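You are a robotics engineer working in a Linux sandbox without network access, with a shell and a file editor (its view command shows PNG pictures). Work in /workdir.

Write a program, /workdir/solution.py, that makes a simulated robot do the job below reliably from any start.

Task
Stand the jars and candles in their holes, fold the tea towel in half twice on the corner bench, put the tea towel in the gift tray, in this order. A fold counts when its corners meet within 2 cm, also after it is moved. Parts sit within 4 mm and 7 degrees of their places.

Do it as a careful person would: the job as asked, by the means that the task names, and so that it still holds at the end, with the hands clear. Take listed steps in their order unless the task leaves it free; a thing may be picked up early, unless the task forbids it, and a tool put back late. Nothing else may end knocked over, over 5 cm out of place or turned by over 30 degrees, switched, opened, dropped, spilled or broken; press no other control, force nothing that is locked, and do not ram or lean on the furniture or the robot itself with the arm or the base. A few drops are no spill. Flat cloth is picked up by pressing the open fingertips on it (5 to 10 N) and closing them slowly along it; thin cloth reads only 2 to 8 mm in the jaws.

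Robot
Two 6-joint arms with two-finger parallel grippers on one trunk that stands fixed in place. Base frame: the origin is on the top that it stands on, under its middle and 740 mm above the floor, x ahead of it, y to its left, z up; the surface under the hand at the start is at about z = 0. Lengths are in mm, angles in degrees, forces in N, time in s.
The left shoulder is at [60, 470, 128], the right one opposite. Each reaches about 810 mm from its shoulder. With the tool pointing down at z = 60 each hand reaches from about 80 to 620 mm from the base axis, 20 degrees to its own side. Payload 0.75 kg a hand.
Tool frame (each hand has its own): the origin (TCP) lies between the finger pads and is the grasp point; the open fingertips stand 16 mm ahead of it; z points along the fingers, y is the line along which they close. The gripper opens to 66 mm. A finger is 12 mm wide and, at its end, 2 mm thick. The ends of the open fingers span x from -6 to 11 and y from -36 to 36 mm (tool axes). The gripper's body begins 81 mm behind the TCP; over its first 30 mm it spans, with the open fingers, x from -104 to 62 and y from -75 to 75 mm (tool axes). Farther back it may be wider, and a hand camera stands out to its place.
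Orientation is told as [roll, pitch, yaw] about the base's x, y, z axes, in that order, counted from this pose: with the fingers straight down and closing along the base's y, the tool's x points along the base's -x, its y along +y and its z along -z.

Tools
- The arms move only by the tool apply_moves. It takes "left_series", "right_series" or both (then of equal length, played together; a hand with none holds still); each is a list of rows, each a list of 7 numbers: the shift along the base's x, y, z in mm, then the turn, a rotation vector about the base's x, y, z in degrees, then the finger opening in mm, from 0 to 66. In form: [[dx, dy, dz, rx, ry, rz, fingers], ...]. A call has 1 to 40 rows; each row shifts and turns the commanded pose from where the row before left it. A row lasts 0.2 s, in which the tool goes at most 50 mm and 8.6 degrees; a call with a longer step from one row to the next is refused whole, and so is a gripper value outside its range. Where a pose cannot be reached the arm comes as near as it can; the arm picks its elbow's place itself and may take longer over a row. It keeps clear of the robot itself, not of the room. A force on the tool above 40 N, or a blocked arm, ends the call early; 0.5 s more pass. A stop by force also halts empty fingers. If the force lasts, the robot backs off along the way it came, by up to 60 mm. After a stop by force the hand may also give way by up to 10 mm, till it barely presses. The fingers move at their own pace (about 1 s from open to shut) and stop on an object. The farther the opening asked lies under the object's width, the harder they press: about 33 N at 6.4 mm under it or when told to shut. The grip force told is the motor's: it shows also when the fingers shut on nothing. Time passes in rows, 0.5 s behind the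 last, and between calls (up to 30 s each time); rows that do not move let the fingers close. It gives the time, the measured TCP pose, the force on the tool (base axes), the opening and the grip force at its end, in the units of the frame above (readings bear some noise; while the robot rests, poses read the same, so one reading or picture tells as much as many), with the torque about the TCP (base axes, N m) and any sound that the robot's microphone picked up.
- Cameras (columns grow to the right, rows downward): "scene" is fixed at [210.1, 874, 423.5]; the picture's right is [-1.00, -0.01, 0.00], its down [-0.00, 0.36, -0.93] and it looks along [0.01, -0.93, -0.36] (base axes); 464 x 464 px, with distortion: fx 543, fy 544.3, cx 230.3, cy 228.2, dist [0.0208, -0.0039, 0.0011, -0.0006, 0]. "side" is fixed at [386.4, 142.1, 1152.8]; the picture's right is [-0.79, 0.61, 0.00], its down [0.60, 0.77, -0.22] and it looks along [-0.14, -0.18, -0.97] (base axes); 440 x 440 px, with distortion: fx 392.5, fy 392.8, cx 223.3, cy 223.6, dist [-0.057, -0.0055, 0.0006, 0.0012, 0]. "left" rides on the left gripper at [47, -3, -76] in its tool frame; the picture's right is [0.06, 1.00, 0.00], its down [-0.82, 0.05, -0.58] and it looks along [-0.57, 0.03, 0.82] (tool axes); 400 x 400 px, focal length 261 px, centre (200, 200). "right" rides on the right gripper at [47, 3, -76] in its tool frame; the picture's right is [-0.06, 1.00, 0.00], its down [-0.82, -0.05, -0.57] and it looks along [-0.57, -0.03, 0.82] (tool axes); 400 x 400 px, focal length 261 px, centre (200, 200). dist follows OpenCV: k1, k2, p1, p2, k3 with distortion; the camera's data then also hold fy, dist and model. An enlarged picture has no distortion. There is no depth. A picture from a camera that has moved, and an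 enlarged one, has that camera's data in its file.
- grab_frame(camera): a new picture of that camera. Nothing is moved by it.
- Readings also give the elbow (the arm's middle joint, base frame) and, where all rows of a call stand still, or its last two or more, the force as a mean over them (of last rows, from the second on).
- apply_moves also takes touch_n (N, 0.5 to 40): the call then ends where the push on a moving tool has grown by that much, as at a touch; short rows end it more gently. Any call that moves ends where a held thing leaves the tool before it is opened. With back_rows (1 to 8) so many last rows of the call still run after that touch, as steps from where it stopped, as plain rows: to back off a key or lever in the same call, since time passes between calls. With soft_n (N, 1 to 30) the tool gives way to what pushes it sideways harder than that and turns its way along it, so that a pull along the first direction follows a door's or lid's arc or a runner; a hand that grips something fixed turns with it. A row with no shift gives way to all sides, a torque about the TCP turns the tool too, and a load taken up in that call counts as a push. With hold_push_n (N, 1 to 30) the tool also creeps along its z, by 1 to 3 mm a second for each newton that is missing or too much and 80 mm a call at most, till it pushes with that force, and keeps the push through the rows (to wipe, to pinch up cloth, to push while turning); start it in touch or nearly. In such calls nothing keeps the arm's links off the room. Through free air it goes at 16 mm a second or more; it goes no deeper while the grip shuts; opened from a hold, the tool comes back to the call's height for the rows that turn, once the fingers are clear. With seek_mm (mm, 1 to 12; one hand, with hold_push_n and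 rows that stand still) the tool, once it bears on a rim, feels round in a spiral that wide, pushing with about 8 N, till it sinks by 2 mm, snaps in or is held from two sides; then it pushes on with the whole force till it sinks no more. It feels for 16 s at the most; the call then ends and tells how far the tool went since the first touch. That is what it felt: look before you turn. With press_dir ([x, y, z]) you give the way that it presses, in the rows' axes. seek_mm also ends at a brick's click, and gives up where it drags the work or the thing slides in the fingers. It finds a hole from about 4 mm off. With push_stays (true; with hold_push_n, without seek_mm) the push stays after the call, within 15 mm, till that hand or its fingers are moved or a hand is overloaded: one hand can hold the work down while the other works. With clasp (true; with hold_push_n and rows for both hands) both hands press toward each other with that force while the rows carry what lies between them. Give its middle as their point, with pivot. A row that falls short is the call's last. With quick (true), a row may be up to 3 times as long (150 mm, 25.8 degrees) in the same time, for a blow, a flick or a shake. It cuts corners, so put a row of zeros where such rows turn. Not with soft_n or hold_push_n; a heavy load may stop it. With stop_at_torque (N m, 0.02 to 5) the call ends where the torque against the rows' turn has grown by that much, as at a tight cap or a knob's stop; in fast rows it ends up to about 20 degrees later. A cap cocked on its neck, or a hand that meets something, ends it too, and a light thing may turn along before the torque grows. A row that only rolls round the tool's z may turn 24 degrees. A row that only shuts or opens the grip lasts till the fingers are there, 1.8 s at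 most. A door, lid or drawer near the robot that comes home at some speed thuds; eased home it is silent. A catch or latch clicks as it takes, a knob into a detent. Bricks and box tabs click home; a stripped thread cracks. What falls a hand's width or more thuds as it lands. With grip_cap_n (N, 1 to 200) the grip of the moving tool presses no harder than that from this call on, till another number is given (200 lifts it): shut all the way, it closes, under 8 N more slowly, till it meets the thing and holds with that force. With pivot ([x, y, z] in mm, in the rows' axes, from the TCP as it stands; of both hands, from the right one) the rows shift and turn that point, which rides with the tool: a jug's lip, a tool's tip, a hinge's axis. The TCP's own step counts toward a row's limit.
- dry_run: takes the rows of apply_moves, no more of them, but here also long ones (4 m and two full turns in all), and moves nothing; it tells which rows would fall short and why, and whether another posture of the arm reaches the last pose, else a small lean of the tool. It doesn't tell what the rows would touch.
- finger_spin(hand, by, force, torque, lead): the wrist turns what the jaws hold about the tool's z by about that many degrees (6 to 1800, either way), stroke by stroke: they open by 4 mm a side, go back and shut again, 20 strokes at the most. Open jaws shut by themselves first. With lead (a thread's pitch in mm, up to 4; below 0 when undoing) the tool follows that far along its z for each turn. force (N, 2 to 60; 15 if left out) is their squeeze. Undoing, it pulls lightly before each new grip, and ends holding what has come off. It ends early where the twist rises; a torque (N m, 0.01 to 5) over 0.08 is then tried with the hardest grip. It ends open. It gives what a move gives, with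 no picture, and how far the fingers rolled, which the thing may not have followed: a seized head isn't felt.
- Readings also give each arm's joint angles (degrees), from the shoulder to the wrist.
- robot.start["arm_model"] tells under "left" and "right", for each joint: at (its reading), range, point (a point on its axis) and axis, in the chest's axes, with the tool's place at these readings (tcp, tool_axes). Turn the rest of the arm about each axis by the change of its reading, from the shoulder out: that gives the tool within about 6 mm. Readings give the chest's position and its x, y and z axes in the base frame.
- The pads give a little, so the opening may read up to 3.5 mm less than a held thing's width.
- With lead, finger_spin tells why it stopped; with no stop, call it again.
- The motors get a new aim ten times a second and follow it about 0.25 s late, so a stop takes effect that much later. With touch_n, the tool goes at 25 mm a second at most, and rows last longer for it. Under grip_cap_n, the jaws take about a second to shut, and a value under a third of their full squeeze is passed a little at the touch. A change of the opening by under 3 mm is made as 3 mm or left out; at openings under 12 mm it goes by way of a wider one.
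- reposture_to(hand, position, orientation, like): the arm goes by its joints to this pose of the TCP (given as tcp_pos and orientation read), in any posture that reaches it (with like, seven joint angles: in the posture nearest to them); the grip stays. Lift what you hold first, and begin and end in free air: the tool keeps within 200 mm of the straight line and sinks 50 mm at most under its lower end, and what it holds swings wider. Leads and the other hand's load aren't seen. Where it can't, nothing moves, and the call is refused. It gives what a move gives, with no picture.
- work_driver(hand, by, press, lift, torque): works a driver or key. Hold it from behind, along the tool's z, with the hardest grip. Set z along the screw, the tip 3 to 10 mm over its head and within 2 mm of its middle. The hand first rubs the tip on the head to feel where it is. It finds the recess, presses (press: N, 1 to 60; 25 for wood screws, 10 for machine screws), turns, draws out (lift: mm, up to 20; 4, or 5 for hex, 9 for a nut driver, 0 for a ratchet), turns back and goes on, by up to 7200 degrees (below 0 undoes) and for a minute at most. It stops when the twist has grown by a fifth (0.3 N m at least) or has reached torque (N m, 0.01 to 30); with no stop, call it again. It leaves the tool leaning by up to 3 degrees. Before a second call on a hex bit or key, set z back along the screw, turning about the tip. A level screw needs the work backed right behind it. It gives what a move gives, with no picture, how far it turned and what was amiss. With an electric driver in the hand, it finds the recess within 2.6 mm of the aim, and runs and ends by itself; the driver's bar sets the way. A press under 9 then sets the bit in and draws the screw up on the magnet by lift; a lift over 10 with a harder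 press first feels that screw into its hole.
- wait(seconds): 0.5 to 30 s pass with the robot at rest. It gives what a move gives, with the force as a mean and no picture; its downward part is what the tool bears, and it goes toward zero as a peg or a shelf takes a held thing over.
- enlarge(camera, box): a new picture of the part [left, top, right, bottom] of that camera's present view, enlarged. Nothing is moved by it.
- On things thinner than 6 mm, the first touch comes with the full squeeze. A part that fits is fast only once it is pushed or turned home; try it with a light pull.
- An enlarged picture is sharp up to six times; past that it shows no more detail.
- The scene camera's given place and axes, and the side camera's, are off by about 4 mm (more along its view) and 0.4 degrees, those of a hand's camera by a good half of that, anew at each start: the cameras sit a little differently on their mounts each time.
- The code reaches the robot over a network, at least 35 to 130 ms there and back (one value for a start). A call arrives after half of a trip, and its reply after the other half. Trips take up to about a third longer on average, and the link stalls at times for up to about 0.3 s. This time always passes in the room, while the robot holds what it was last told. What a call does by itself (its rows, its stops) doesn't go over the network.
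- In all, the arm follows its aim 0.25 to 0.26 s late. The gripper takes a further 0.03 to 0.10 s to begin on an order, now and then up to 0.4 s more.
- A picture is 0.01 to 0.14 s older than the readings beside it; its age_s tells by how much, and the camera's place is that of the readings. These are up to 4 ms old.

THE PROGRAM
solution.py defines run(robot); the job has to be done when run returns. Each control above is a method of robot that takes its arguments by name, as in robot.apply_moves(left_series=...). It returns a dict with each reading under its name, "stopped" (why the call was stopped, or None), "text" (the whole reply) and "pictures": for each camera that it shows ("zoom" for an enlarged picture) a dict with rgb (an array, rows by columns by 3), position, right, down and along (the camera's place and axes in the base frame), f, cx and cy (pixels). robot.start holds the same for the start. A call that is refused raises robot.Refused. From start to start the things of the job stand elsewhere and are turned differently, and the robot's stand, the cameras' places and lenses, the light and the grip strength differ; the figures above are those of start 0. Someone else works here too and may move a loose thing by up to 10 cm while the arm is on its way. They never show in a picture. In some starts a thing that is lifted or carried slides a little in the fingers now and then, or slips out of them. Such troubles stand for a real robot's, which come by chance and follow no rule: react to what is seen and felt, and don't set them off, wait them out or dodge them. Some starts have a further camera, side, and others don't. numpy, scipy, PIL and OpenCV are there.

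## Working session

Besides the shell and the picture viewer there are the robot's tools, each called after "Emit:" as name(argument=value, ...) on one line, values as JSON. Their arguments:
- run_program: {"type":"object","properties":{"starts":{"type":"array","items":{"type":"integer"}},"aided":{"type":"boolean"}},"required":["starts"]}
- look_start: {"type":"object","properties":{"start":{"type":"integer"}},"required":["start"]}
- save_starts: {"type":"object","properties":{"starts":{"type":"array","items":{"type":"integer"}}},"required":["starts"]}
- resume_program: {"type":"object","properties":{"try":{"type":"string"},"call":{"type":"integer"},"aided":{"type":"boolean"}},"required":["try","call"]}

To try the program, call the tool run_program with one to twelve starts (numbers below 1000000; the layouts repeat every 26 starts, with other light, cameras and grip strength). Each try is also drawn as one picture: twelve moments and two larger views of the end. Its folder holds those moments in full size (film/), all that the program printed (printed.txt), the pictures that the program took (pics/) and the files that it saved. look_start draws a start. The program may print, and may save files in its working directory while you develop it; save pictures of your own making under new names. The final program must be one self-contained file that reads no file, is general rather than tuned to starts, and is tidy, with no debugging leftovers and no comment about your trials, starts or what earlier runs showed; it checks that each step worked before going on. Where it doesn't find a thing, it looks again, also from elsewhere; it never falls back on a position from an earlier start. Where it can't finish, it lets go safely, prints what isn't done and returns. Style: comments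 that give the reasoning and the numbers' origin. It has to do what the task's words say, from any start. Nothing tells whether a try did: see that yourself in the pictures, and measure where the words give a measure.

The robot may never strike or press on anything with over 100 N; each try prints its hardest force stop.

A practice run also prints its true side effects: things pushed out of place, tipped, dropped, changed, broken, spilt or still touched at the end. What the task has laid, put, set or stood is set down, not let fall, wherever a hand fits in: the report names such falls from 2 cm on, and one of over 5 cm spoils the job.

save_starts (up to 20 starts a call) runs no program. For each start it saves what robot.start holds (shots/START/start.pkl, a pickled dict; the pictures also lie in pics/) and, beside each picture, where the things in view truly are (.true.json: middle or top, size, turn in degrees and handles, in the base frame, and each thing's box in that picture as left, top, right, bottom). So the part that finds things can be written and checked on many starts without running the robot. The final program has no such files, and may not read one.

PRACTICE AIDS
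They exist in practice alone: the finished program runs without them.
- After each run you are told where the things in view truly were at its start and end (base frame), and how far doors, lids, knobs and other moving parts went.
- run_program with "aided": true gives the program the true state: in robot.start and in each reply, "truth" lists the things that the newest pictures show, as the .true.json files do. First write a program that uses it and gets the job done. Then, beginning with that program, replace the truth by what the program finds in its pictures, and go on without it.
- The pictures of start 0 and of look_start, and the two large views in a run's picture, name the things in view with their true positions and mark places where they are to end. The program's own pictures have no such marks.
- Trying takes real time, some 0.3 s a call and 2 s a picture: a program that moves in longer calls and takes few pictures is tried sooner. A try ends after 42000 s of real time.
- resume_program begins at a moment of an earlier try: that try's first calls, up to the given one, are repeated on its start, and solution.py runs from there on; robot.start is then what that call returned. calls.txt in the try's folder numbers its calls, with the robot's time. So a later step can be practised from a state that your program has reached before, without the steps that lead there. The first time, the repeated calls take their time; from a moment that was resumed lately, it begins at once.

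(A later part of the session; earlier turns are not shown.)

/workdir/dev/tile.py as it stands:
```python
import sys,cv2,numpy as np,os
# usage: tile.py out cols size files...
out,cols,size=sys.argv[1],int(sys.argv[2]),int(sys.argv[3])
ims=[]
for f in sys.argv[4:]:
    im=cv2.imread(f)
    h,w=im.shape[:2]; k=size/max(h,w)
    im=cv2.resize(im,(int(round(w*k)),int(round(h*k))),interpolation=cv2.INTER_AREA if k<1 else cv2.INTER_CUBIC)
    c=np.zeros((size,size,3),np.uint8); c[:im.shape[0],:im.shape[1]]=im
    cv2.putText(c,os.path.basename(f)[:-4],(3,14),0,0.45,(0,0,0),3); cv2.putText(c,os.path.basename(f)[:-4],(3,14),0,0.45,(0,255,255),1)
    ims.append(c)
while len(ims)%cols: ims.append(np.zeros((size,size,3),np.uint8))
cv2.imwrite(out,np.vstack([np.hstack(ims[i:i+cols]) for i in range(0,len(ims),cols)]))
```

Emit:
resume_program(try="runs/024_start2", call=124, aided=true)

```text
start 2: the program ran to its end; ended at 325 s after 76 calls; force stops 0; side effects: none; picture: runs/026_start2/film.png
truly, at the start (base frame, mm): gift tray middle [317.0, -305.0, 12.0], turned -74.0 degrees; jam jar middle [256.0, 394.0, 33.0], turned -90.0 degrees; jam jar middle [330.0, 394.0, 33.0], turned -90.0 degrees; jam jar middle [404.0, 394.0, 33.0], turned -90.0 degrees; beeswax candle middle [256.0, 326.0, 41.0], turned -90.0 degrees; beeswax candle middle [352.0, 326.0, 41.0], turned -94.0 degrees; beeswax candle middle [404.0, 326.0, 41.0], turned -90.0 degrees; tea towel middle [339.0, 25.0, 21.0], its own corners [[338.0, 142.0, 2.0], [279.0, 7.0, 2.0], [370.0, -80.0, 1.0], [404.0, 107.0, 1.0]], 23% lying open; corner bench top [300.0, 28.0, 0.0], turned -90.0 degrees; gift tray top [262.0, -320.0, 6.0], turned -74.0 degrees; plywood goods board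 middle [330.0, 362.0, 5.0], turned -90.0 degrees
truly, at the end (base frame, mm): gift tray middle [317.0, -305.0, 12.0], turned -74.0 degrees; jam jar middle [256.0, 394.0, 33.0], turned -90.0 degrees; jam jar middle [330.0, 394.0, 33.0], turned -90.0 degrees; jam jar middle [404.0, 394.0, 33.0], turned -90.0 degrees; beeswax candle middle [256.0, 326.0, 41.0], turned -90.0 degrees; beeswax candle middle [352.0, 326.0, 41.0], turned -94.0 degrees; beeswax candle middle [404.0, 326.0, 41.0], turned -90.0 degrees; tea towel middle [321.0, 14.0, 4.0], its own corners [[491.0, 151.0, 1.0], [157.0, 153.0, 5.0], [134.0, -118.0, 1.0], [479.0, -104.0, 1.0]], 81% lying open; corner bench top [300.0, 28.0, 0.0], turned -90.0 degrees; gift tray top [262.0, -320.0, 6.0], turned -74.0 degrees; plywood goods board middle [330.0, 362.0, 5.0], turned -90.0 degrees; green t-shirt middle [379.0, 560.0, 35.0], its own corners (two of the hem, then the upper outer ends) [[281.0, 538.0, 2.0], [371.0, 525.0, 1.0], [450.0, 489.0, 1.0], [344.0, 658.0, 1.0]], the middle of its top edge [476.0, 599.0, 8.0], 22% lying open
-- 440 -12 42 edge -80.5
pinch r aim [440.  -71.5] down [440.7 -70.8   1.7] press [440.7 -70.7   1.7] shut [439.7 -68.9   2.7] roll 0.1 0.1 0.2 9.6 29.2 None
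  lifted [(22, 2.6, 5.6)]
-- 370 -12 30 edge -85.0
pinch r aim [370. -82.] down [370.8 -80.2   1.7] press [370.8 -80.3   1.7] shut [368.9 -80.1   2.1] roll 0.3 0.3 0.2 1.6 0.1 None
  lifted [(16, 0.0, 25.6)]
-- 300 6 30 edge -92.4
pinch r aim [300.  -71.4] down [299.  -69.9   1.8] press [298.6 -70.4   1.9] shut [298.4 -70.5   2.3] roll -0.2 -0.3 -0.4 0.0 25.5 stop
  lifted [(31, 0.0, 25.9)]
-- 230 6 20 edge -90.2
pinch r aim [230.  -74.2] down [231.1 -70.8   2.2] press [231.1 -70.8   2.2] shut [231.1 -72.1   2. ] roll 0.9 0.9 0.6 0.0 25.6 None
  lifted [(24, 0.0, 26.0)]
-- 400 -5 45 edge -89.3
pinch r aim [400.  -71.8] down [400.3 -71.5   2.1] press [400.2 -71.7   2.2] shut [401.4 -73.9   2.6] roll 0.1 0.1 -0.0 0.0 24.7 stop
  lifted [(29, 0.0, 24.6)]
-- 260 -20 44 edge -83.5
pinch r aim [260.  -81.5] down [256.6 -81.7   1.4] press [256.5 -82.    1.4] shut [256.4 -81.5   1.7] roll 0.4 0.3 0.4 2.3 32.6 None
  lifted [(25, 2.1, 33.1)]
```

```bash
cd /workdir && d=$(ls -d runs/* | tail -1); python3 dev/tile.py viz/a.png 4 330 $d/p00[2468].png $d/p01[023].png; cat $d/printed.txt | cut -c1-170
```

```text
-- 440 -12 42 edge -80.5
pinch r aim [440.  -71.5] down [440.7 -70.8   1.7] press [440.7 -70.7   1.7] shut [439.7 -68.9   2.7] roll 0.1 0.1 0.2 9.6 29.2 None
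  lifted [(22, 2.6, 5.6)]
-- 370 -12 30 edge -85.0
pinch r aim [370. -82.] down [370.8 -80.2   1.7] press [370.8 -80.3   1.7] shut [368.9 -80.1   2.1] roll 0.3 0.3 0.2 1.6 0.1 None
  lifted [(16, 0.0, 25.6)]
-- 300 6 30 edge -92.4
pinch r aim [300.  -71.4] down [299.  -69.9   1.8] press [298.6 -70.4   1.9] shut [298.4 -70.5   2.3] roll -0.2 -0.3 -0.4 0.0 25.5 stop
  lifted [(31, 0.0, 25.9)]
-- 230 6 20 edge -90.2
pinch r aim [230.  -74.2] down [231.1 -70.8   2.2] press [231.1 -70.8   2.2] shut [231.1 -72.1   2. ] roll 0.9 0.9 0.6 0.0 25.6 None
  lifted [(24, 0.0, 26.0)]
-- 400 -5 45 edge -89.3
pinch r aim [400.  -71.8] down [400.3 -71.5   2.1] press [400.2 -71.7   2.2] shut [401.4 -73.9   2.6] roll 0.1 0.1 -0.0 0.0 24.7 stop
  lifted [(29, 0.0, 24.6)]
-- 260 -20 44 edge -83.5
pinch r aim [260.  -81.5] down [256.6 -81.7   1.4] press [256.5 -82.    1.4] shut [256.4 -81.5   1.7] roll 0.4 0.3 0.4 2.3 32.6 None
  lifted [(25, 2.1, 33.1)]
```

View /workdir/viz/a.png

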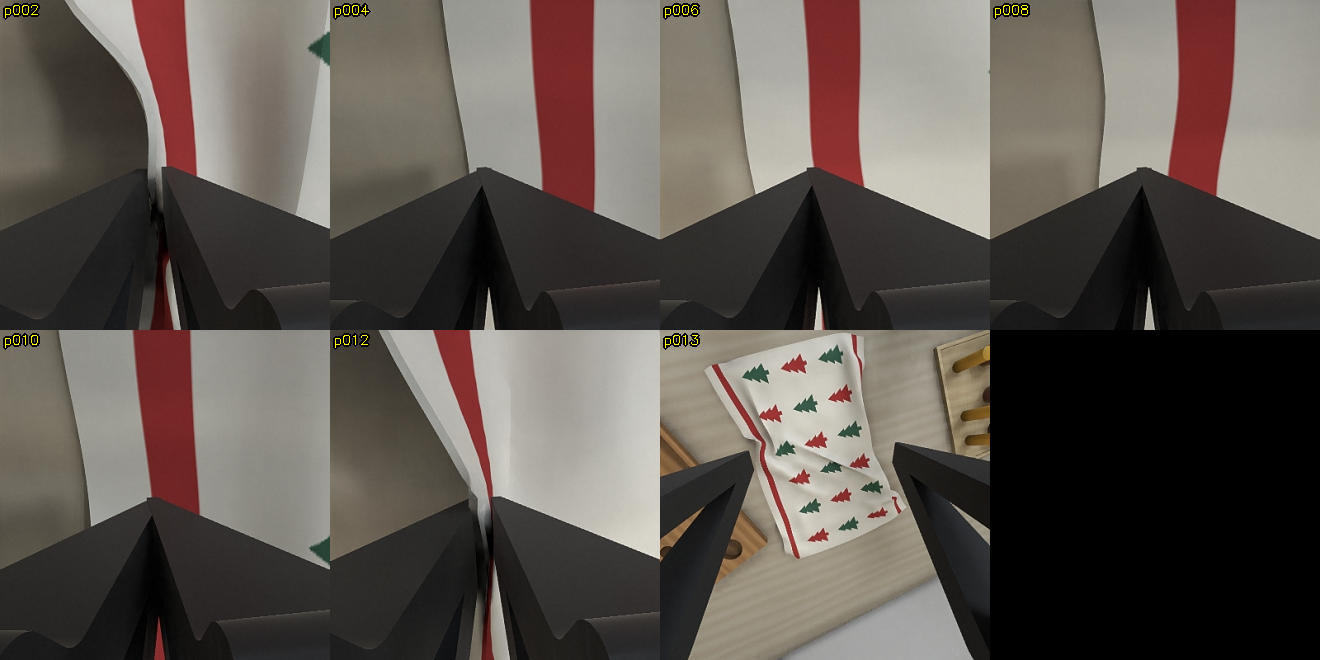

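```bash
cd /workdir && ls && wc -l src/* exp/common.py dev/*.py
```

```text
dev
exp
pics
runs
shots
solution.py
src
start0
viz
   122 src/10_core.py
    39 src/15_bias.py
   158 src/20_motion.py
   199 src/30_picture.py
   175 src/40_tray.py
   121 src/45_eyes.py
    46 src/50_survey.py
    65 exp/common.py
   860 dev/_all.py
     8 dev/build.py
    43 dev/devlib.py
    25 dev/kin.py
    14 dev/mont.py
    20 dev/off.py
    10 dev/plot.py
    10 dev/summ.py
    19 dev/t1.py
    28 dev/t10.py
    25 dev/t11.py
    10 dev/t12.py
     7 dev/t13.py
    24 dev/t2.py
    25 dev/t3.py
    14 dev/t4.py
    23 dev/t5.py
    13 dev/t6.py
     9 dev/t7.py
    10 dev/t8.py
    14 dev/t9.py
    13 dev/tile.py
    24 dev/tips.py
    61 dev/trayfit0.py
    13 dev/traygeo.py
    80 dev/xlib.py
  2327 total
```

```bash
cd /workdir && cat src/10_core.py src/15_bias.py src/20_motion.py
```

```text
import numpy as np
import cv2
from scipy import ndimage
from scipy.optimize import least_squares, linear_sum_assignment
from scipy.spatial.transform import Rotation, Slerp

# All lengths are in mm, all angles in degrees, all places in the base frame.

LEFT, RIGHT = "left", "right"
HANDS = (LEFT, RIGHT)
SIDE = {LEFT: 1, RIGHT: -1}
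OTHER = {LEFT: RIGHT, RIGHT: LEFT}
UP = np.array([0.0, 0.0, 1.0])


class Trouble(Exception):
    """A step did not work, and trying it again did not help."""


# ---------------------------------------------------------------- geometry

def vec(*parts):
    return np.hstack(parts).astype(float)


def norm(v):
    return float(np.linalg.norm(v))


def unit(v):
    return np.asarray(v, float) / max(norm(v), 1e-9)


def wrap(angle):
    return (angle + 180.0) % 360.0 - 180.0


def heading(v):
    return float(np.degrees(np.arctan2(v[1], v[0])))


def toward(angle):
    return np.array([np.cos(np.radians(angle)), np.sin(np.radians(angle)), 0.0])


def turn(rotvec):
    return cv2.Rodrigues(np.radians(np.asarray(rotvec, float)))[0]


def rotvec(matrix):
    return Rotation.from_matrix(matrix).as_rotvec(degrees=True)


def turn_y(angle):
    return turn([0, angle, 0])


def turn_z(angle):
    return turn([0, 0, angle])


FINGERS_DOWN = np.diag([-1.0, 1.0, -1.0])


def tool_axes(yaw, lean=0.0):
    """Tool axes with the hand camera facing `yaw` and the fingers leaning that way by `lean`.

    The lean is about the closing line, so both fingertips stay at one height."""
    return turn_z(yaw) @ turn_y(-lean) @ FINGERS_DOWN


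# ---------------------------------------------------------------- arm kinematics

# From robot.start["arm_model"]: the elbow lies 300 mm along and 60 mm ahead of the upper arm,
# the wrist's middle 300 mm beyond it and the TCP 200 mm beyond that.
SHOULDER = {hand: vec(60, 470 * SIDE[hand], 128) for hand in HANDS}
UPPER_ARM, FOREARM, HAND_LENGTH = vec(60, 0, 300), 300.0, 200.0
FINGERTIP = 16.0
# The joints' ranges with a margin. The shoulder leans back by 28 degrees at most, which keeps
# the elbow off the wall and the cabinet; the wrist stays off its singular straight posture.
JOINT_LOW = vec(-40, -28, 19, -110, 12, -168)
JOINT_HIGH = vec(115, 67, 160, 110, 122, 168)


def links(hand, q):
    """The axes of each link, and the places of elbow, wrist and TCP, at joint angles q."""
    s = -SIDE[hand]
    frames = [turn_z(s * q[0])]
    for step in (turn_y(q[1]), turn_y(q[2]), turn_z(s * q[3]), turn_y(q[4]), turn_z(s * q[5])):
        frames.append(frames[-1] @ step)
    elbow = SHOULDER[hand] + frames[1] @ UPPER_ARM
    wrist = elbow + FOREARM * frames[2][:, 2]
    return frames, elbow, wrist, wrist + HAND_LENGTH * frames[5][:, 2]


def joints(hand, place, axes):
    """Joint angles (elbow up) for a TCP pose; beyond reach, those of the stretched arm."""
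    s = -SIDE[hand]
    w = place - HAND_LENGTH * axes[:, 2] - SHOULDER[hand]
    upper = norm(UPPER_ARM)
    bend = np.arccos(np.clip((w @ w - upper ** 2 - FOREARM ** 2) / (2 * upper * FOREARM), -1, 1))
    rise = np.arctan2(np.hypot(w[0], w[1]), w[2]) - np.arctan2(
        FOREARM * np.sin(bend), upper + FOREARM * np.cos(bend))
    q1 = np.degrees(rise - np.arctan2(UPPER_ARM[0], UPPER_ARM[2]))
    pitch = np.degrees(rise + bend)
    m = (turn_z(heading(w)) @ turn_y(pitch)).T @ axes
    return vec(s * heading(w), q1, pitch - q1, s * heading(m[:, 2]),
               np.degrees(np.arccos(np.clip(m[2, 2], -1, 1))), s * heading((-m[2, 0], m[2, 1])))


def joint_margin(hand, place, axes):
    """Degrees left to the nearest end of a joint's range; below 0 if out of reach."""
    q = joints(hand, place, axes)
    return float(min((q - JOINT_LOW).min(), (JOINT_HIGH - q).min()))


def joint_lag(hand, q):
    """How far each joint's command stands from the joint: by weight, and either way by friction.

    Fitted to resting readings; the shoulder's share grows with the wrist's reach."""
    reach = norm((links(hand, q)[2] - SHOULDER[hand])[:2]) / 400
    return vec(0, -1.7 * reach, 0, 0, 0, 0), vec(0.17, 0.45 + 0.52 * reach, 0.42, 0.15, 0.18, 0.17)


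# ---------------------------------------------------------------- the arms' hidden errors

def cross_matrix(v):
    return np.cross(np.eye(3), v)


class PoseBias:
    """The difference between where an arm reads its hand and where the hand truly is.

    Each link, and the arm's foot, may sit a little turned and shifted. That gives 63 terms:
    21 that turn the hand, 21 that shift it and 21 that shift it through the links' levers."""

    SPREAD = vec([1.1] * 21, [1.8] * 21, [0.3] * 21)

    def __init__(self, hand):
        self.hand = hand
        self.terms = np.zeros(len(self.SPREAD))

    def effect(self, place, axes):
        """The matrix that takes the terms to the hand's turn and shift at this pose."""
        frames, elbow, wrist, tcp = links(self.hand, joints(self.hand, place, axes))
        frames = [np.eye(3)] + frames
        pivots = [SHOULDER[self.hand]] * 3 + [elbow] + [wrist] * 3
        levers = [np.radians(cross_matrix(pivot - tcp)) @ frame for pivot, frame in zip(pivots, frames)]
        none = np.zeros((3, 21))
        return np.block([[np.hstack(frames), none, none], [none, np.hstack(frames), np.hstack(levers)]])

    def true_pose(self, place, axes):
        error = self.effect(place, axes) @ self.terms
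        return place + error[3:], turn(error[:3]) @ axes

    def read_pose(self, place, axes):
        pose = place, axes
        for _ in range(2):
            error = self.effect(*pose) @ self.terms
            pose = place - error[3:], turn(-error[:3]) @ axes
        return pose


# ---------------------------------------------------------------- moving

ROW_TIME, ROW_TURN, MAX_ROWS = 0.2, 7.8, 40
PARK = vec(300, 330, 280)


class Arm:
    """One arm: its last reading, and the friction's play as it was left."""

    def __init__(self, hand):
        self.hand = hand
        self.play = np.zeros(6)
        self.asked_opening = None
        self.bias = PoseBias(hand)

    def read(self, reply):
        get = lambda name: reply[f"{self.hand}_{name}"]
        self.read_place = vec(get("tcp_pos"))
        self.read_axes = Rotation.from_euler("xyz", get("orientation"), degrees=True).as_matrix() @ FINGERS_DOWN
        self.force = vec(get("wrist_force"))
        self.opening = get("opening")
        self.grip = get("grasp_force")
        if self.asked_opening is None:
            self.asked_opening = 0.0 if self.grip > 5 else min(self.opening, 66.0)

    @property
    def pose(self):
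        return self.bias.true_pose(self.read_place, self.read_axes)

    @property
    def place(self):
        return self.pose[0]

    @property
    def axes(self):
        return self.pose[1]

    def command(self, q):
        frames, _, _, tcp = links(self.hand, q + joint_lag(self.hand, q)[0] + self.play)
        return tcp, frames[5]

    def rows(self, poses, opening):
        """Rows that take the arm through `poses` (as read), with the joints' lag allowed for."""
        q = joints(self.hand, self.read_place, self.read_axes)
        place, axes = self.command(q)
        rows, play = [], self.play
        for pose in poses:
            next_q = joints(self.hand, *pose)
            friction = joint_lag(self.hand, next_q)[1]
            self.play = np.clip(self.play + 5 * (next_q - q), -friction, friction)
            next_place, next_axes = self.command(next_q)
            rows.append(vec(next_place - place, rotvec(next_axes @ axes.T), opening).tolist())
            q, place, axes = next_q, next_place, next_axes
        self.play = play
        return rows

    def moved(self, rows, reply):
        """Takes a move's reply; what the rows asked and the joints did not follow is their play."""
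        place, axes = self.command(joints(self.hand, self.read_place, self.read_axes))
        for row in rows:
            place, axes = place + row[:3], turn(row[3:6]) @ axes
        self.read(reply)
        q = joints(self.hand, self.read_place, self.read_axes)
        weight, friction = joint_lag(self.hand, q)
        asked = q if reply["stopped"] else joints(self.hand, place, axes)
        self.play = np.clip(asked - q - weight, -friction, friction)
        self.asked_opening = rows[-1][6]


class Body:
    """Moves the two arms along straight lines between true poses."""

    def __init__(self, robot):
        self.robot = robot
        self.arm = {hand: Arm(hand) for hand in HANDS}
        for arm in self.arm.values():
            arm.read(robot.start)

    def apply(self, series, **options):
        """Plays rows for one hand or both; gives why they were stopped, or None."""
        parts = np.max([[np.ceil(max(norm(row[:3]) / 49.5, norm(row[3:6]) / 8.5, 1)) for row in rows]
                        for rows in series.values()], axis=0).astype(int).tolist()
        series = {hand: [[v / n for v in row[:6]] + row[6:] for row, n in zip(rows, parts) for _ in range(n)]
                  for hand, rows in series.items()}
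        count = len(next(iter(series.values())))
        for first in range(0, count, MAX_ROWS):
            part = {hand: rows[first:first + MAX_ROWS] for hand, rows in series.items()}
            reply = self.robot.apply_moves(**{f"{hand}_series": rows for hand, rows in part.items()}, **options)
            for hand, arm in self.arm.items():
                if hand in part:
                    arm.moved(part[hand], reply)
                else:
                    arm.read(reply)
            self.reply = reply
            if reply["stopped"]:
                return reply["stopped"]
        return None

    def follow(self, paths, speed=220.0, opening=None, rest=0, **options):
        """Takes each hand in `paths` through its list of (place, axes), the hands in step."""
        knots = {}
        for hand, path in paths.items():
            arm = self.arm[hand]
            places, axes = zip((arm.read_place, arm.read_axes), *(arm.bias.read_pose(*pose) for pose in path))
            knots[hand] = np.array(places), Rotation.from_matrix(np.array(axes))
        length = np.max([np.maximum(np.linalg.norm(np.diff(places, axis=0), axis=1) / (speed * ROW_TIME),
                                    np.degrees((turns[1:] * turns[:-1].inv()).magnitude()) / ROW_TURN)
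                         for places, turns in knots.values()], axis=0)
        times = vec(0, np.cumsum(np.maximum(length, 1e-3)))
        ticks = np.linspace(0, times[-1], int(np.ceil(times[-1])) + 1)[1:]
        series = {}
        for hand, (places, turns) in knots.items():
            arm = self.arm[hand]
            poses = zip(np.array([np.interp(ticks, times, column) for column in places.T]).T,
                        Slerp(times, turns)(ticks).as_matrix())
            asked = arm.asked_opening if opening is None else opening
            series[hand] = arm.rows(poses, asked) + [[0] * 6 + [asked]] * rest
        return self.apply(series, **options)

    def move(self, hand, place, axes=None, **options):
        axes = self.arm[hand].axes if axes is None else axes
        return self.follow({hand: [(vec(place), axes)]}, **options)

    def travel(self, goals, height=150.0, rest=1, **options):
        """Moves to the poses in `goals`, not sideways below `height`.

        Up there the joints go straight to their goal, so no joint leaves its range on the way."""
        paths = {}
        for hand, goal in goals.items():
            ends = [(vec(place[:2], max(place[2], height)), axes) for place, axes in (self.arm[hand].pose, goal)]
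            floor = min(place[2] for place, _ in ends)
            between = [links(hand, q) for q in np.linspace(*(joints(hand, *end) for end in ends), 14)[1:-1]]
            between = [(vec(tcp[:2], max(tcp[2], floor)), frames[5]) for frames, _, _, tcp in between]
            paths[hand] = [ends[0]] + between + [ends[1], goal]
        return self.follow(paths, rest=rest, **options)

    def park(self, hands=HANDS, **options):
        return self.travel({hand: (PARK * [1, SIDE[hand], 1], tool_axes(0)) for hand in hands}, **options)

    def settle(self, goals, tolerance=2.0, tries=3, **options):
        """Moves to the poses in `goals` and takes up what the soft joints leave over."""
        for _ in range(tries):
            stopped = self.follow({hand: [pose] for hand, pose in goals.items()}, rest=1, **options)
            goals = {hand: pose for hand, pose in goals.items()
                     if norm(self.arm[hand].place - pose[0]) > tolerance}
            if stopped or not goals:
                return stopped
        return None

    def shift(self, shifts, rows=1, **options):
        """Shifts the command as it stands, as is needed while a hand bears on something."""
        return self.apply({hand: [vec(vec(by) / rows, 0, 0, 0, self.arm[hand].asked_opening).tolist()] * rows
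                           for hand, by in shifts.items()}, **options)

    def fingers(self, hands, openings, **options):
        return self.apply({hand: [[0] * 6 + [float(o)] for o in openings] for hand in hands}, **options)
```

```bash
cd /workdir && cat src/30_picture.py src/40_tray.py
```

```text
# ---------------------------------------------------------------- pictures

def blur(image, sigma):
    return cv2.GaussianBlur(image.astype(np.float32), (0, 0), sigma)


def sample(image, pixels, outside=0.0):
    """The image's values at the (column, row) pairs in `pixels`."""
    shape = pixels.shape[:-1]
    flat = np.nan_to_num(pixels.reshape(-1, 2), nan=-9.0)
    return ndimage.map_coordinates(image, flat.T[::-1], order=1, cval=outside, output=float).reshape(shape)


def disc(radius):
    return cv2.getStructuringElement(cv2.MORPH_ELLIPSE, (2 * int(radius) + 1,) * 2)


def grow(mask, radius):
    return cv2.dilate(mask.astype(np.uint8), disc(radius)) > 0


def shrink(mask, radius):
    return cv2.erode(mask.astype(np.uint8), disc(radius)) > 0


class Lens:
    """A pinhole camera; the columns of `axes` are its right, down and along."""

    def __init__(self, place, axes, focal, centre):
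        self.place, self.axes, self.focal, self.centre = place, axes, focal, centre

    def moved(self, change):
        """This camera turned about itself by change[:3] and shifted by change[3:]."""
        return Lens(self.place + change[3:], turn(change[:3]) @ self.axes, self.focal, self.centre)

    def pixels(self, points):
        seen = (points - self.place) @ self.axes
        depth = np.where(seen[..., 2:] > 1, seen[..., 2:], np.nan)
        return self.focal * seen[..., :2] / depth + self.centre

    def rays(self, pixels):
        flat = (np.asarray(pixels, float) - self.centre) / self.focal
        return np.concatenate([flat, np.ones_like(flat[..., :1])], -1) @ self.axes.T

    def on_level(self, pixels, height):
        """Where the pixels' rays meet the level plane at that height."""
        rays = self.rays(pixels)
        return self.place + rays * (height - self.place[2]) / np.minimum(rays[..., 2:], -1e-6)


class Plan:
    """A level grid over part of the bench: x runs along its columns, y along its rows."""

    def __init__(self, low, high, step):
        self.low, self.step = vec(low[:2]), step
        self.xy = np.dstack(np.meshgrid(np.arange(low[0], high[0], step), np.arange(low[1], high[1], step)))
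        self.shape = self.xy.shape[:2]

    def points(self, height):
        return np.dstack([self.xy, np.full(self.shape, float(height))])

    def draw(self, lens, image, height):
        """A picture's channel as it would look from above if all lay at that height."""
        at = np.nan_to_num(lens.pixels(self.points(height)), nan=-9.0).astype(np.float32)
        return cv2.remap(image.astype(np.float32), at[..., 0], at[..., 1], cv2.INTER_LINEAR)

    def cell(self, points):
        return (np.asarray(points)[..., :2] - self.low) / self.step

    def place(self, cells):
        return np.asarray(cells) * self.step + self.low


# One finger's outline as the hand camera sees it, in tool axes, with the jaws shut; measured
# in pictures: its flank, its end and its inner edge. The hull encloses all of it that shows.
FINGER_OUTLINE = np.array([[11.7, 4.0, 4.0], [8.8, 0.2, 16.0], [-1.4, 0.2, 16.0], [-9.0, 2.4, -4.0]])
FINGER_HULL = np.array([[10, -0.5, 17], [-2.5, -0.5, 17], [10, 3, 17], [-33, 7, -62], [22, 4, -30],
                        [23, 25, -30], [-33, 36, -62]], float)


class Picture:
    """A hand camera's picture with its true pose and its colours told apart.

    Colours are logarithms of channel ratios, counted from the bench's own tint, so that they
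    depend neither on shade nor on the camera's colour cast. Measured this way, `warmth` (red to
    blue) is -0.1 on the towel's white, 0 on the bench, 0.2 on the board and 0.7 on the tray;
    `yellow` (green to blue, less red to green) is 0 on all these, 0.5 on wax, over 0.7 on
    lids and below -0.5 on red."""

    def __init__(self, hand, rgb, lens, tool, opening, tint=None):
        self.hand, self.lens, self.tool = hand, lens, tool
        self.rgb = rgb.astype(np.float32)
        self.free = ~self.fingers(opening)
        log = np.log(blur(self.rgb, 0.9) + 3)
        ratios = np.dstack([log[..., 0] - log[..., 1], log[..., 1] - log[..., 2]])
        self.tint = self.bench_tint(ratios) if tint is None else tint
        red, green = np.moveaxis(ratios - self.tint, -1, 0).astype(np.float32)
        self.warmth, self.yellow, self.redness = red + green, green - red, red
        self.light = blur(self.rgb[..., :2].mean(2), 0.6)

    def fingers(self, opening):
        place, axes = self.tool
        mask = np.zeros(self.rgb.shape[:2], np.uint8)
        for side in (1, -1):
            corners = (FINGER_HULL + [0, opening / 2, 0]) * [1, side, 1]
            pixels = self.lens.pixels(corners @ axes.T + place)
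            cv2.fillConvexPoly(mask, cv2.convexHull(np.round(pixels).astype(np.int32)), 1)
        return mask > 0

    def bench_tint(self, ratios):
        """The commonest pale, warm tint among the pixels that fall on the bench."""
        rows, columns = np.indices(self.free.shape)
        spots = self.lens.on_level(np.dstack([columns, rows]), 0)
        use = self.free & (self.rgb.min(2) > 45) & (abs(spots[..., 0] - 280) < 300) & (abs(spots[..., 1]) < 560)
        counts, reds, greens = np.histogram2d(*ratios[use].T, bins=110, range=[[-0.2, 0.24], [-0.1, 0.34]])
        peak = np.unravel_index(blur(counts, 4).argmax(), counts.shape)
        return vec(reds[peak[0]], greens[peak[1]]) + 0.002

    @property
    def wood(self):
        return self.free & (self.warmth > 0.38) & (abs(self.yellow - 0.04) < 0.2) & (self.light > 12)

    @property
    def bench(self):
        return self.free & (abs(self.warmth - 0.02) < 0.07) & (abs(self.yellow) < 0.1) & (self.light > 35)

    @property
    def woodiness(self):
        """Linear in the pixel's mix, so that it places edges truly: 0 on the bench, however shaded."""
        return blur(self.rgb[..., 0] - self.rgb[..., 2] * np.exp(self.tint.sum()), 0.6)


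def find_edges(image, pixels, normals, span, floor):
    """Along each normal, the offset within `span` pixels where the image rises most steeply."""
    offsets = np.arange(-span, span + 0.01, 0.25)
    line = pixels[:, None] + offsets[:, None] * normals[:, None]
    rise = (sample(image, line + 0.8 * normals[:, None], np.nan)
            - sample(image, line - 0.8 * normals[:, None], np.nan))
    best = np.nan_to_num(rise, nan=-1e9).argmax(1)
    steepest = rise[np.arange(len(best)), best]
    return offsets[best], (steepest > floor) & (best > 0) & (best < len(offsets) - 1) & ~np.isnan(rise).any(1)


def fit_edges(outline, measure, start, spread, spans):
    """Fits a model's parameters so that its outline lies on the picture's edges.

    outline(x) gives the outline's pixels and those of points just beside them, along the
    outline and across it; measure(pixels, normals, span) gives offsets and their validity;
    `spread` is how far each parameter may be expected from `start`.
    Gives the parameters, their information matrix and which points lie on an edge."""
    x = vec(start)
    for span in spans:
        pixels, along, across = outline(x)
        normals = (along - pixels)[:, ::-1] * [1, -1]
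        normals /= np.linalg.norm(normals, axis=1, keepdims=True) + 1e-9
        normals *= np.sign(((across - pixels) * normals).sum(1))[:, None]
        offsets, valid = measure(pixels, normals, span)
        edges = (pixels + offsets[:, None] * normals)[valid]

        def misfit(x):
            return np.nan_to_num(((outline(x)[0][valid] - edges) * normals[valid]).sum(1))

        scale = max(0.5, span / 5)
        for _ in range(4):
            error = misfit(x)
            slopes = np.array([misfit(x + d) - error for d in np.diag(np.full(len(x), 1e-2))]).T / 1e-2
            weighted = slopes.T / (scale ** 2 + error ** 2)
            information = weighted @ slopes
            prior = np.diag(1 / vec(spread) ** 2)
            x = x - np.linalg.solve(information + prior, weighted @ error + prior @ (x - start))
    valid[valid] = abs(misfit(x)) < 1.0
    return x, information, valid


def camera_offset(picture):
    """How far the camera sits from its told place on the hand (tool axes), from the open fingers."""
    place, axes = picture.tool
    points, along, across = [], [], []
    for side in (1, -1):
        corners = (FINGER_OUTLINE + [0, 33, 0]) * [1, side, 1]
        for a, b, outward in zip(corners, corners[1:], ([0, 0, 1], [0, -side, 0], [0, -side, 0])):
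            for share in np.linspace(0.15, 0.85, 12):
                points.append(a + share * (b - a))
                along.append(unit(b - a))
                across.append(outward)
    points, along, across = (np.array(v) @ axes.T for v in (points, along, across))
    points = points + place

    def outline(offset):
        lens = picture.lens.moved(vec(0, 0, 0, axes @ offset))
        return lens.pixels(points), lens.pixels(points + along), lens.pixels(points + across)

    # The fingers are dark and without colour: all else is brighter in at least one channel.
    bright = np.minimum(blur(picture.rgb.max(2), 0.6), 130)
    offset, _, on_edge = fit_edges(outline, lambda *at: find_edges(bright, *at, floor=8),
                                   np.zeros(3), [3, 3, 3], (16, 10, 5, 3))
    return offset, on_edge.mean()


# ---------------------------------------------------------------- the gift tray

# Measured in pictures, in the tray's own frame: x across it, y toward the holes.
TRAY_HALF, TRAY_TOP, TRAY_FLOOR = vec(128, 155), 24.0, 6.0
BAY_MIDDLE, BAY_HALF = vec(0, -57), vec(120, 90)
JAR, CANDLE = "jar", "candle"
HOLE_RADIUS = {JAR: 19.5, CANDLE: 11.5}
HOLES = [(kind, vec(x, y)) for kind, y in ((JAR, 122), (CANDLE, 62)) for x in (-75, 0, 75)]


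def box_sides(middle, half, count):
    """Points along a rectangle's sides and the outward normal at each."""
    points, normals = [], []
    for normal in ((1, 0), (0, 1), (-1, 0), (0, -1)):
        for share in np.linspace(-0.95, 0.95, count):
            points.append(middle + half * (vec(normal) + share * vec(normal[::-1])))
            normals.append(normal)
    return np.array(points), np.array(normals, float)


def circle(count):
    angles = np.linspace(0, 2 * np.pi, count, endpoint=False)
    return np.stack([np.cos(angles), np.sin(angles)], 1)


def raised(points, height):
    points = np.asarray(points, float)
    return np.concatenate([points[..., :2], np.broadcast_to(height, points.shape[:-1])[..., None]], -1)


class Tray:
    """The tray's pose on the bench: x, y and yaw."""

    def __init__(self, pose):
        self.pose = vec(pose)

    def to_base(self, points, height):
        return raised(points, height) @ turn_z(self.pose[2]).T + vec(self.pose[:2], 0)

    def to_own(self, points):
        return ((raised(points, 0) - vec(self.pose[:2], 0)) @ turn_z(self.pose[2]))[..., :2]

    def distance(self, points):
        """Level distance from the tray's outline; below 0 inside."""
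        return box_distance(self.to_own(points), TRAY_HALF)


def box_distance(points, half):
    beyond = abs(points) - half
    return np.linalg.norm(np.maximum(beyond, 0), axis=-1) + np.minimum(beyond.max(-1), 0)


def search_tray(picture):
    """Rough tray poses, best first: its outline must hold the wood, and its holes be dark."""
    plan = Plan((-80, -860), (800, 300), 4.0)
    wood = plan.draw(picture.lens, picture.wood, TRAY_TOP)
    bench = plan.draw(picture.lens, picture.bench, TRAY_TOP)
    if wood.sum() * plan.step ** 2 < 12000:
        return []
    light = plan.draw(picture.lens, np.log(picture.light + 5), TRAY_TOP)
    usual = blur(light * wood, 7) / (blur(wood, 7) + 1e-3)
    dark = blur(np.clip(usual - light, -0.1, 0.5) * (wood > 0.9), 1.0)
    reach = 56
    pattern = Plan((-reach * plan.step,) * 2, ((reach + 1) * plan.step,) * 2, plan.step)
    found = []
    for yaw in range(0, 360, 4):
        own = Tray((0, 0, yaw)).to_own(pattern.xy)
        rim = box_distance(own, TRAY_HALF)
        bay = box_distance(own - BAY_MIDDLE, BAY_HALF)
        holes = np.min([np.linalg.norm(own - at, axis=2) - HOLE_RADIUS[kind] for kind, at in HOLES], axis=0)
        shaded = 1.0 * (holes < 0) + 0.5 * ((bay < 0) & (bay > -12)) - 0.25 * ((holes > 3) & (bay > 3) & (rim < 0))
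        score = sum(cv2.matchTemplate(image, weight.astype(np.float32), cv2.TM_CCORR)
                    for image, weight in ((wood - bench, rim < 0), (dark, 12 * shaded)))
        _, best, _, cell = cv2.minMaxLoc(score)
        found.append((best, vec(plan.place(vec(cell) + reach), yaw)))
    found.sort(key=lambda entry: -entry[0])
    distinct = []
    for _, pose in found:
        if all(abs(wrap(pose[2] - other[2])) > 40 for other in distinct):
            distinct.append(pose)
    return distinct[:4]


def fit_tray(picture, tray, spread, spans, start=np.zeros(6)):
    """The camera's turn and shift that lay the tray's outline and holes on the picture's edges.

    Gives that change, its information matrix, the number of points that lie on an edge, and
    their share of those that are in view."""
    ring = circle(24)
    inner = [box_sides(BAY_MIDDLE, BAY_HALF, 20)] + [(at + HOLE_RADIUS[kind] * ring, ring) for kind, at in HOLES]
    outer, outward = box_sides(0, TRAY_HALF, 24)
    # Where the camera faces a side of the tray, the outline against the bench is its foot.
    facing = ((tray.to_own(picture.lens.place) - outer) * outward).sum(1) > 0
    own = np.vstack([outer] + [points for points, _ in inner])
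    normals = np.vstack([-outward] + [normals for _, normals in inner])
    is_outer = np.arange(len(own)) < len(outer)
    heights = np.full(len(own), TRAY_TOP)
    heights[:len(outer)][facing] = 0
    points = [tray.to_base(own + step, heights) for step in (0, normals[:, ::-1] * [1, -1], normals)]
    wood, woodiness = picture.wood, picture.woodiness
    red = blur(picture.rgb[..., 0], 0.6)
    plain = grow(wood, 1) | grow(picture.free & (abs(picture.warmth - 0.1) < 0.15), 2) & picture.free
    in_view = np.zeros(len(own), bool)

    def outline(change):
        lens = picture.lens.moved(change)
        return [lens.pixels(p) for p in points]

    def measure(pixels, across, span):
        offsets, valid = find_edges(red, pixels, across, span, 5)
        offsets[is_outer], valid[is_outer] = find_edges(woodiness, pixels[is_outer], across[is_outer], span, 10)
        before, behind = (pixels + (offsets + step)[:, None] * across for step in (-3, 3))
        clear = (sample(wood, behind) > 0.9) & (np.where(is_outer, sample(plain, before), sample(wood, before)) > 0.9)
        in_view[:] = (sample(wood | picture.bench, pixels - 3 * across) > 0.9) & (
            sample(wood | picture.bench, pixels + 3 * across) > 0.9)
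        return offsets, valid & clear

    change, information, on_edge = fit_edges(outline, measure, start, spread, spans)
    return change, information, int(on_edge.sum()), (on_edge & in_view).sum() / max(in_view.sum(), 1)


class Survey:
    """A Kalman filter over both arms' hidden errors and the tray's pose, fed by views of the tray."""

    # What the model of the arms leaves unexplained in one view: degrees, then mm.
    VIEW_NOISE = np.diag(vec([0.15] * 3, [0.6] * 3) ** 2)

    def __init__(self, body):
        self.bias = {hand: body.arm[hand].bias for hand in HANDS}
        self.tray = None
        self.covariance = np.diag(vec(PoseBias.SPREAD, PoseBias.SPREAD, 0, 0, 0) ** 2)

    def loosen_tray(self, shift, yaw):
        self.covariance[-3:, -3:] += np.diag(vec(shift, shift, yaw) ** 2)

    def restart_tray(self, pose):
        self.tray = Tray(pose)
        self.covariance[-3:], self.covariance[:, -3:] = 0, 0
        self.loosen_tray(60, 20)

    def slopes(self, picture):
        """How the camera's pose, taken relative to the tray, follows the filter's state."""
        size = len(PoseBias.SPREAD)
        effect = self.bias[picture.hand].effect(*picture.read_pose)
        effect[3:] += np.radians(cross_matrix(picture.tool[0] - picture.lens.place)) @ effect[:3]
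        slopes = np.zeros((6, len(self.covariance)))
        first = HANDS.index(picture.hand) * size
        slopes[:, first:first + size] = effect
        slopes[3:5, -3:-1] = -np.eye(2)
        slopes[:, -1] = -vec(UP, np.radians(np.cross(UP, picture.lens.place - vec(self.tray.pose[:2], 0))))
        return slopes

    def doubt(self, picture):
        slopes = self.slopes(picture)
        return slopes @ self.covariance @ slopes.T + self.VIEW_NOISE

    def surprise(self, picture, change, information):
        return float(change @ np.linalg.solve(self.doubt(picture) + self.noise(information), change))

    @staticmethod
    def noise(information):
        # Neighbouring edge points err together, so they are worth less than their number.
        return np.linalg.inv(information / 3 + np.diag(1 / vec([8] * 3, [80] * 3) ** 2))

    def learn(self, picture, change, information):
        slopes = self.slopes(picture)
        gain = self.covariance @ slopes.T @ np.linalg.inv(self.doubt(picture) + self.noise(information))
        self.covariance -= gain @ slopes @ self.covariance
        self.covariance = (self.covariance + self.covariance.T) / 2
        step = gain @ change
        for hand, terms in zip(HANDS, np.split(step[:-3], 2)):
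            self.bias[hand].terms += terms
        self.tray.pose += step[-3:]
```

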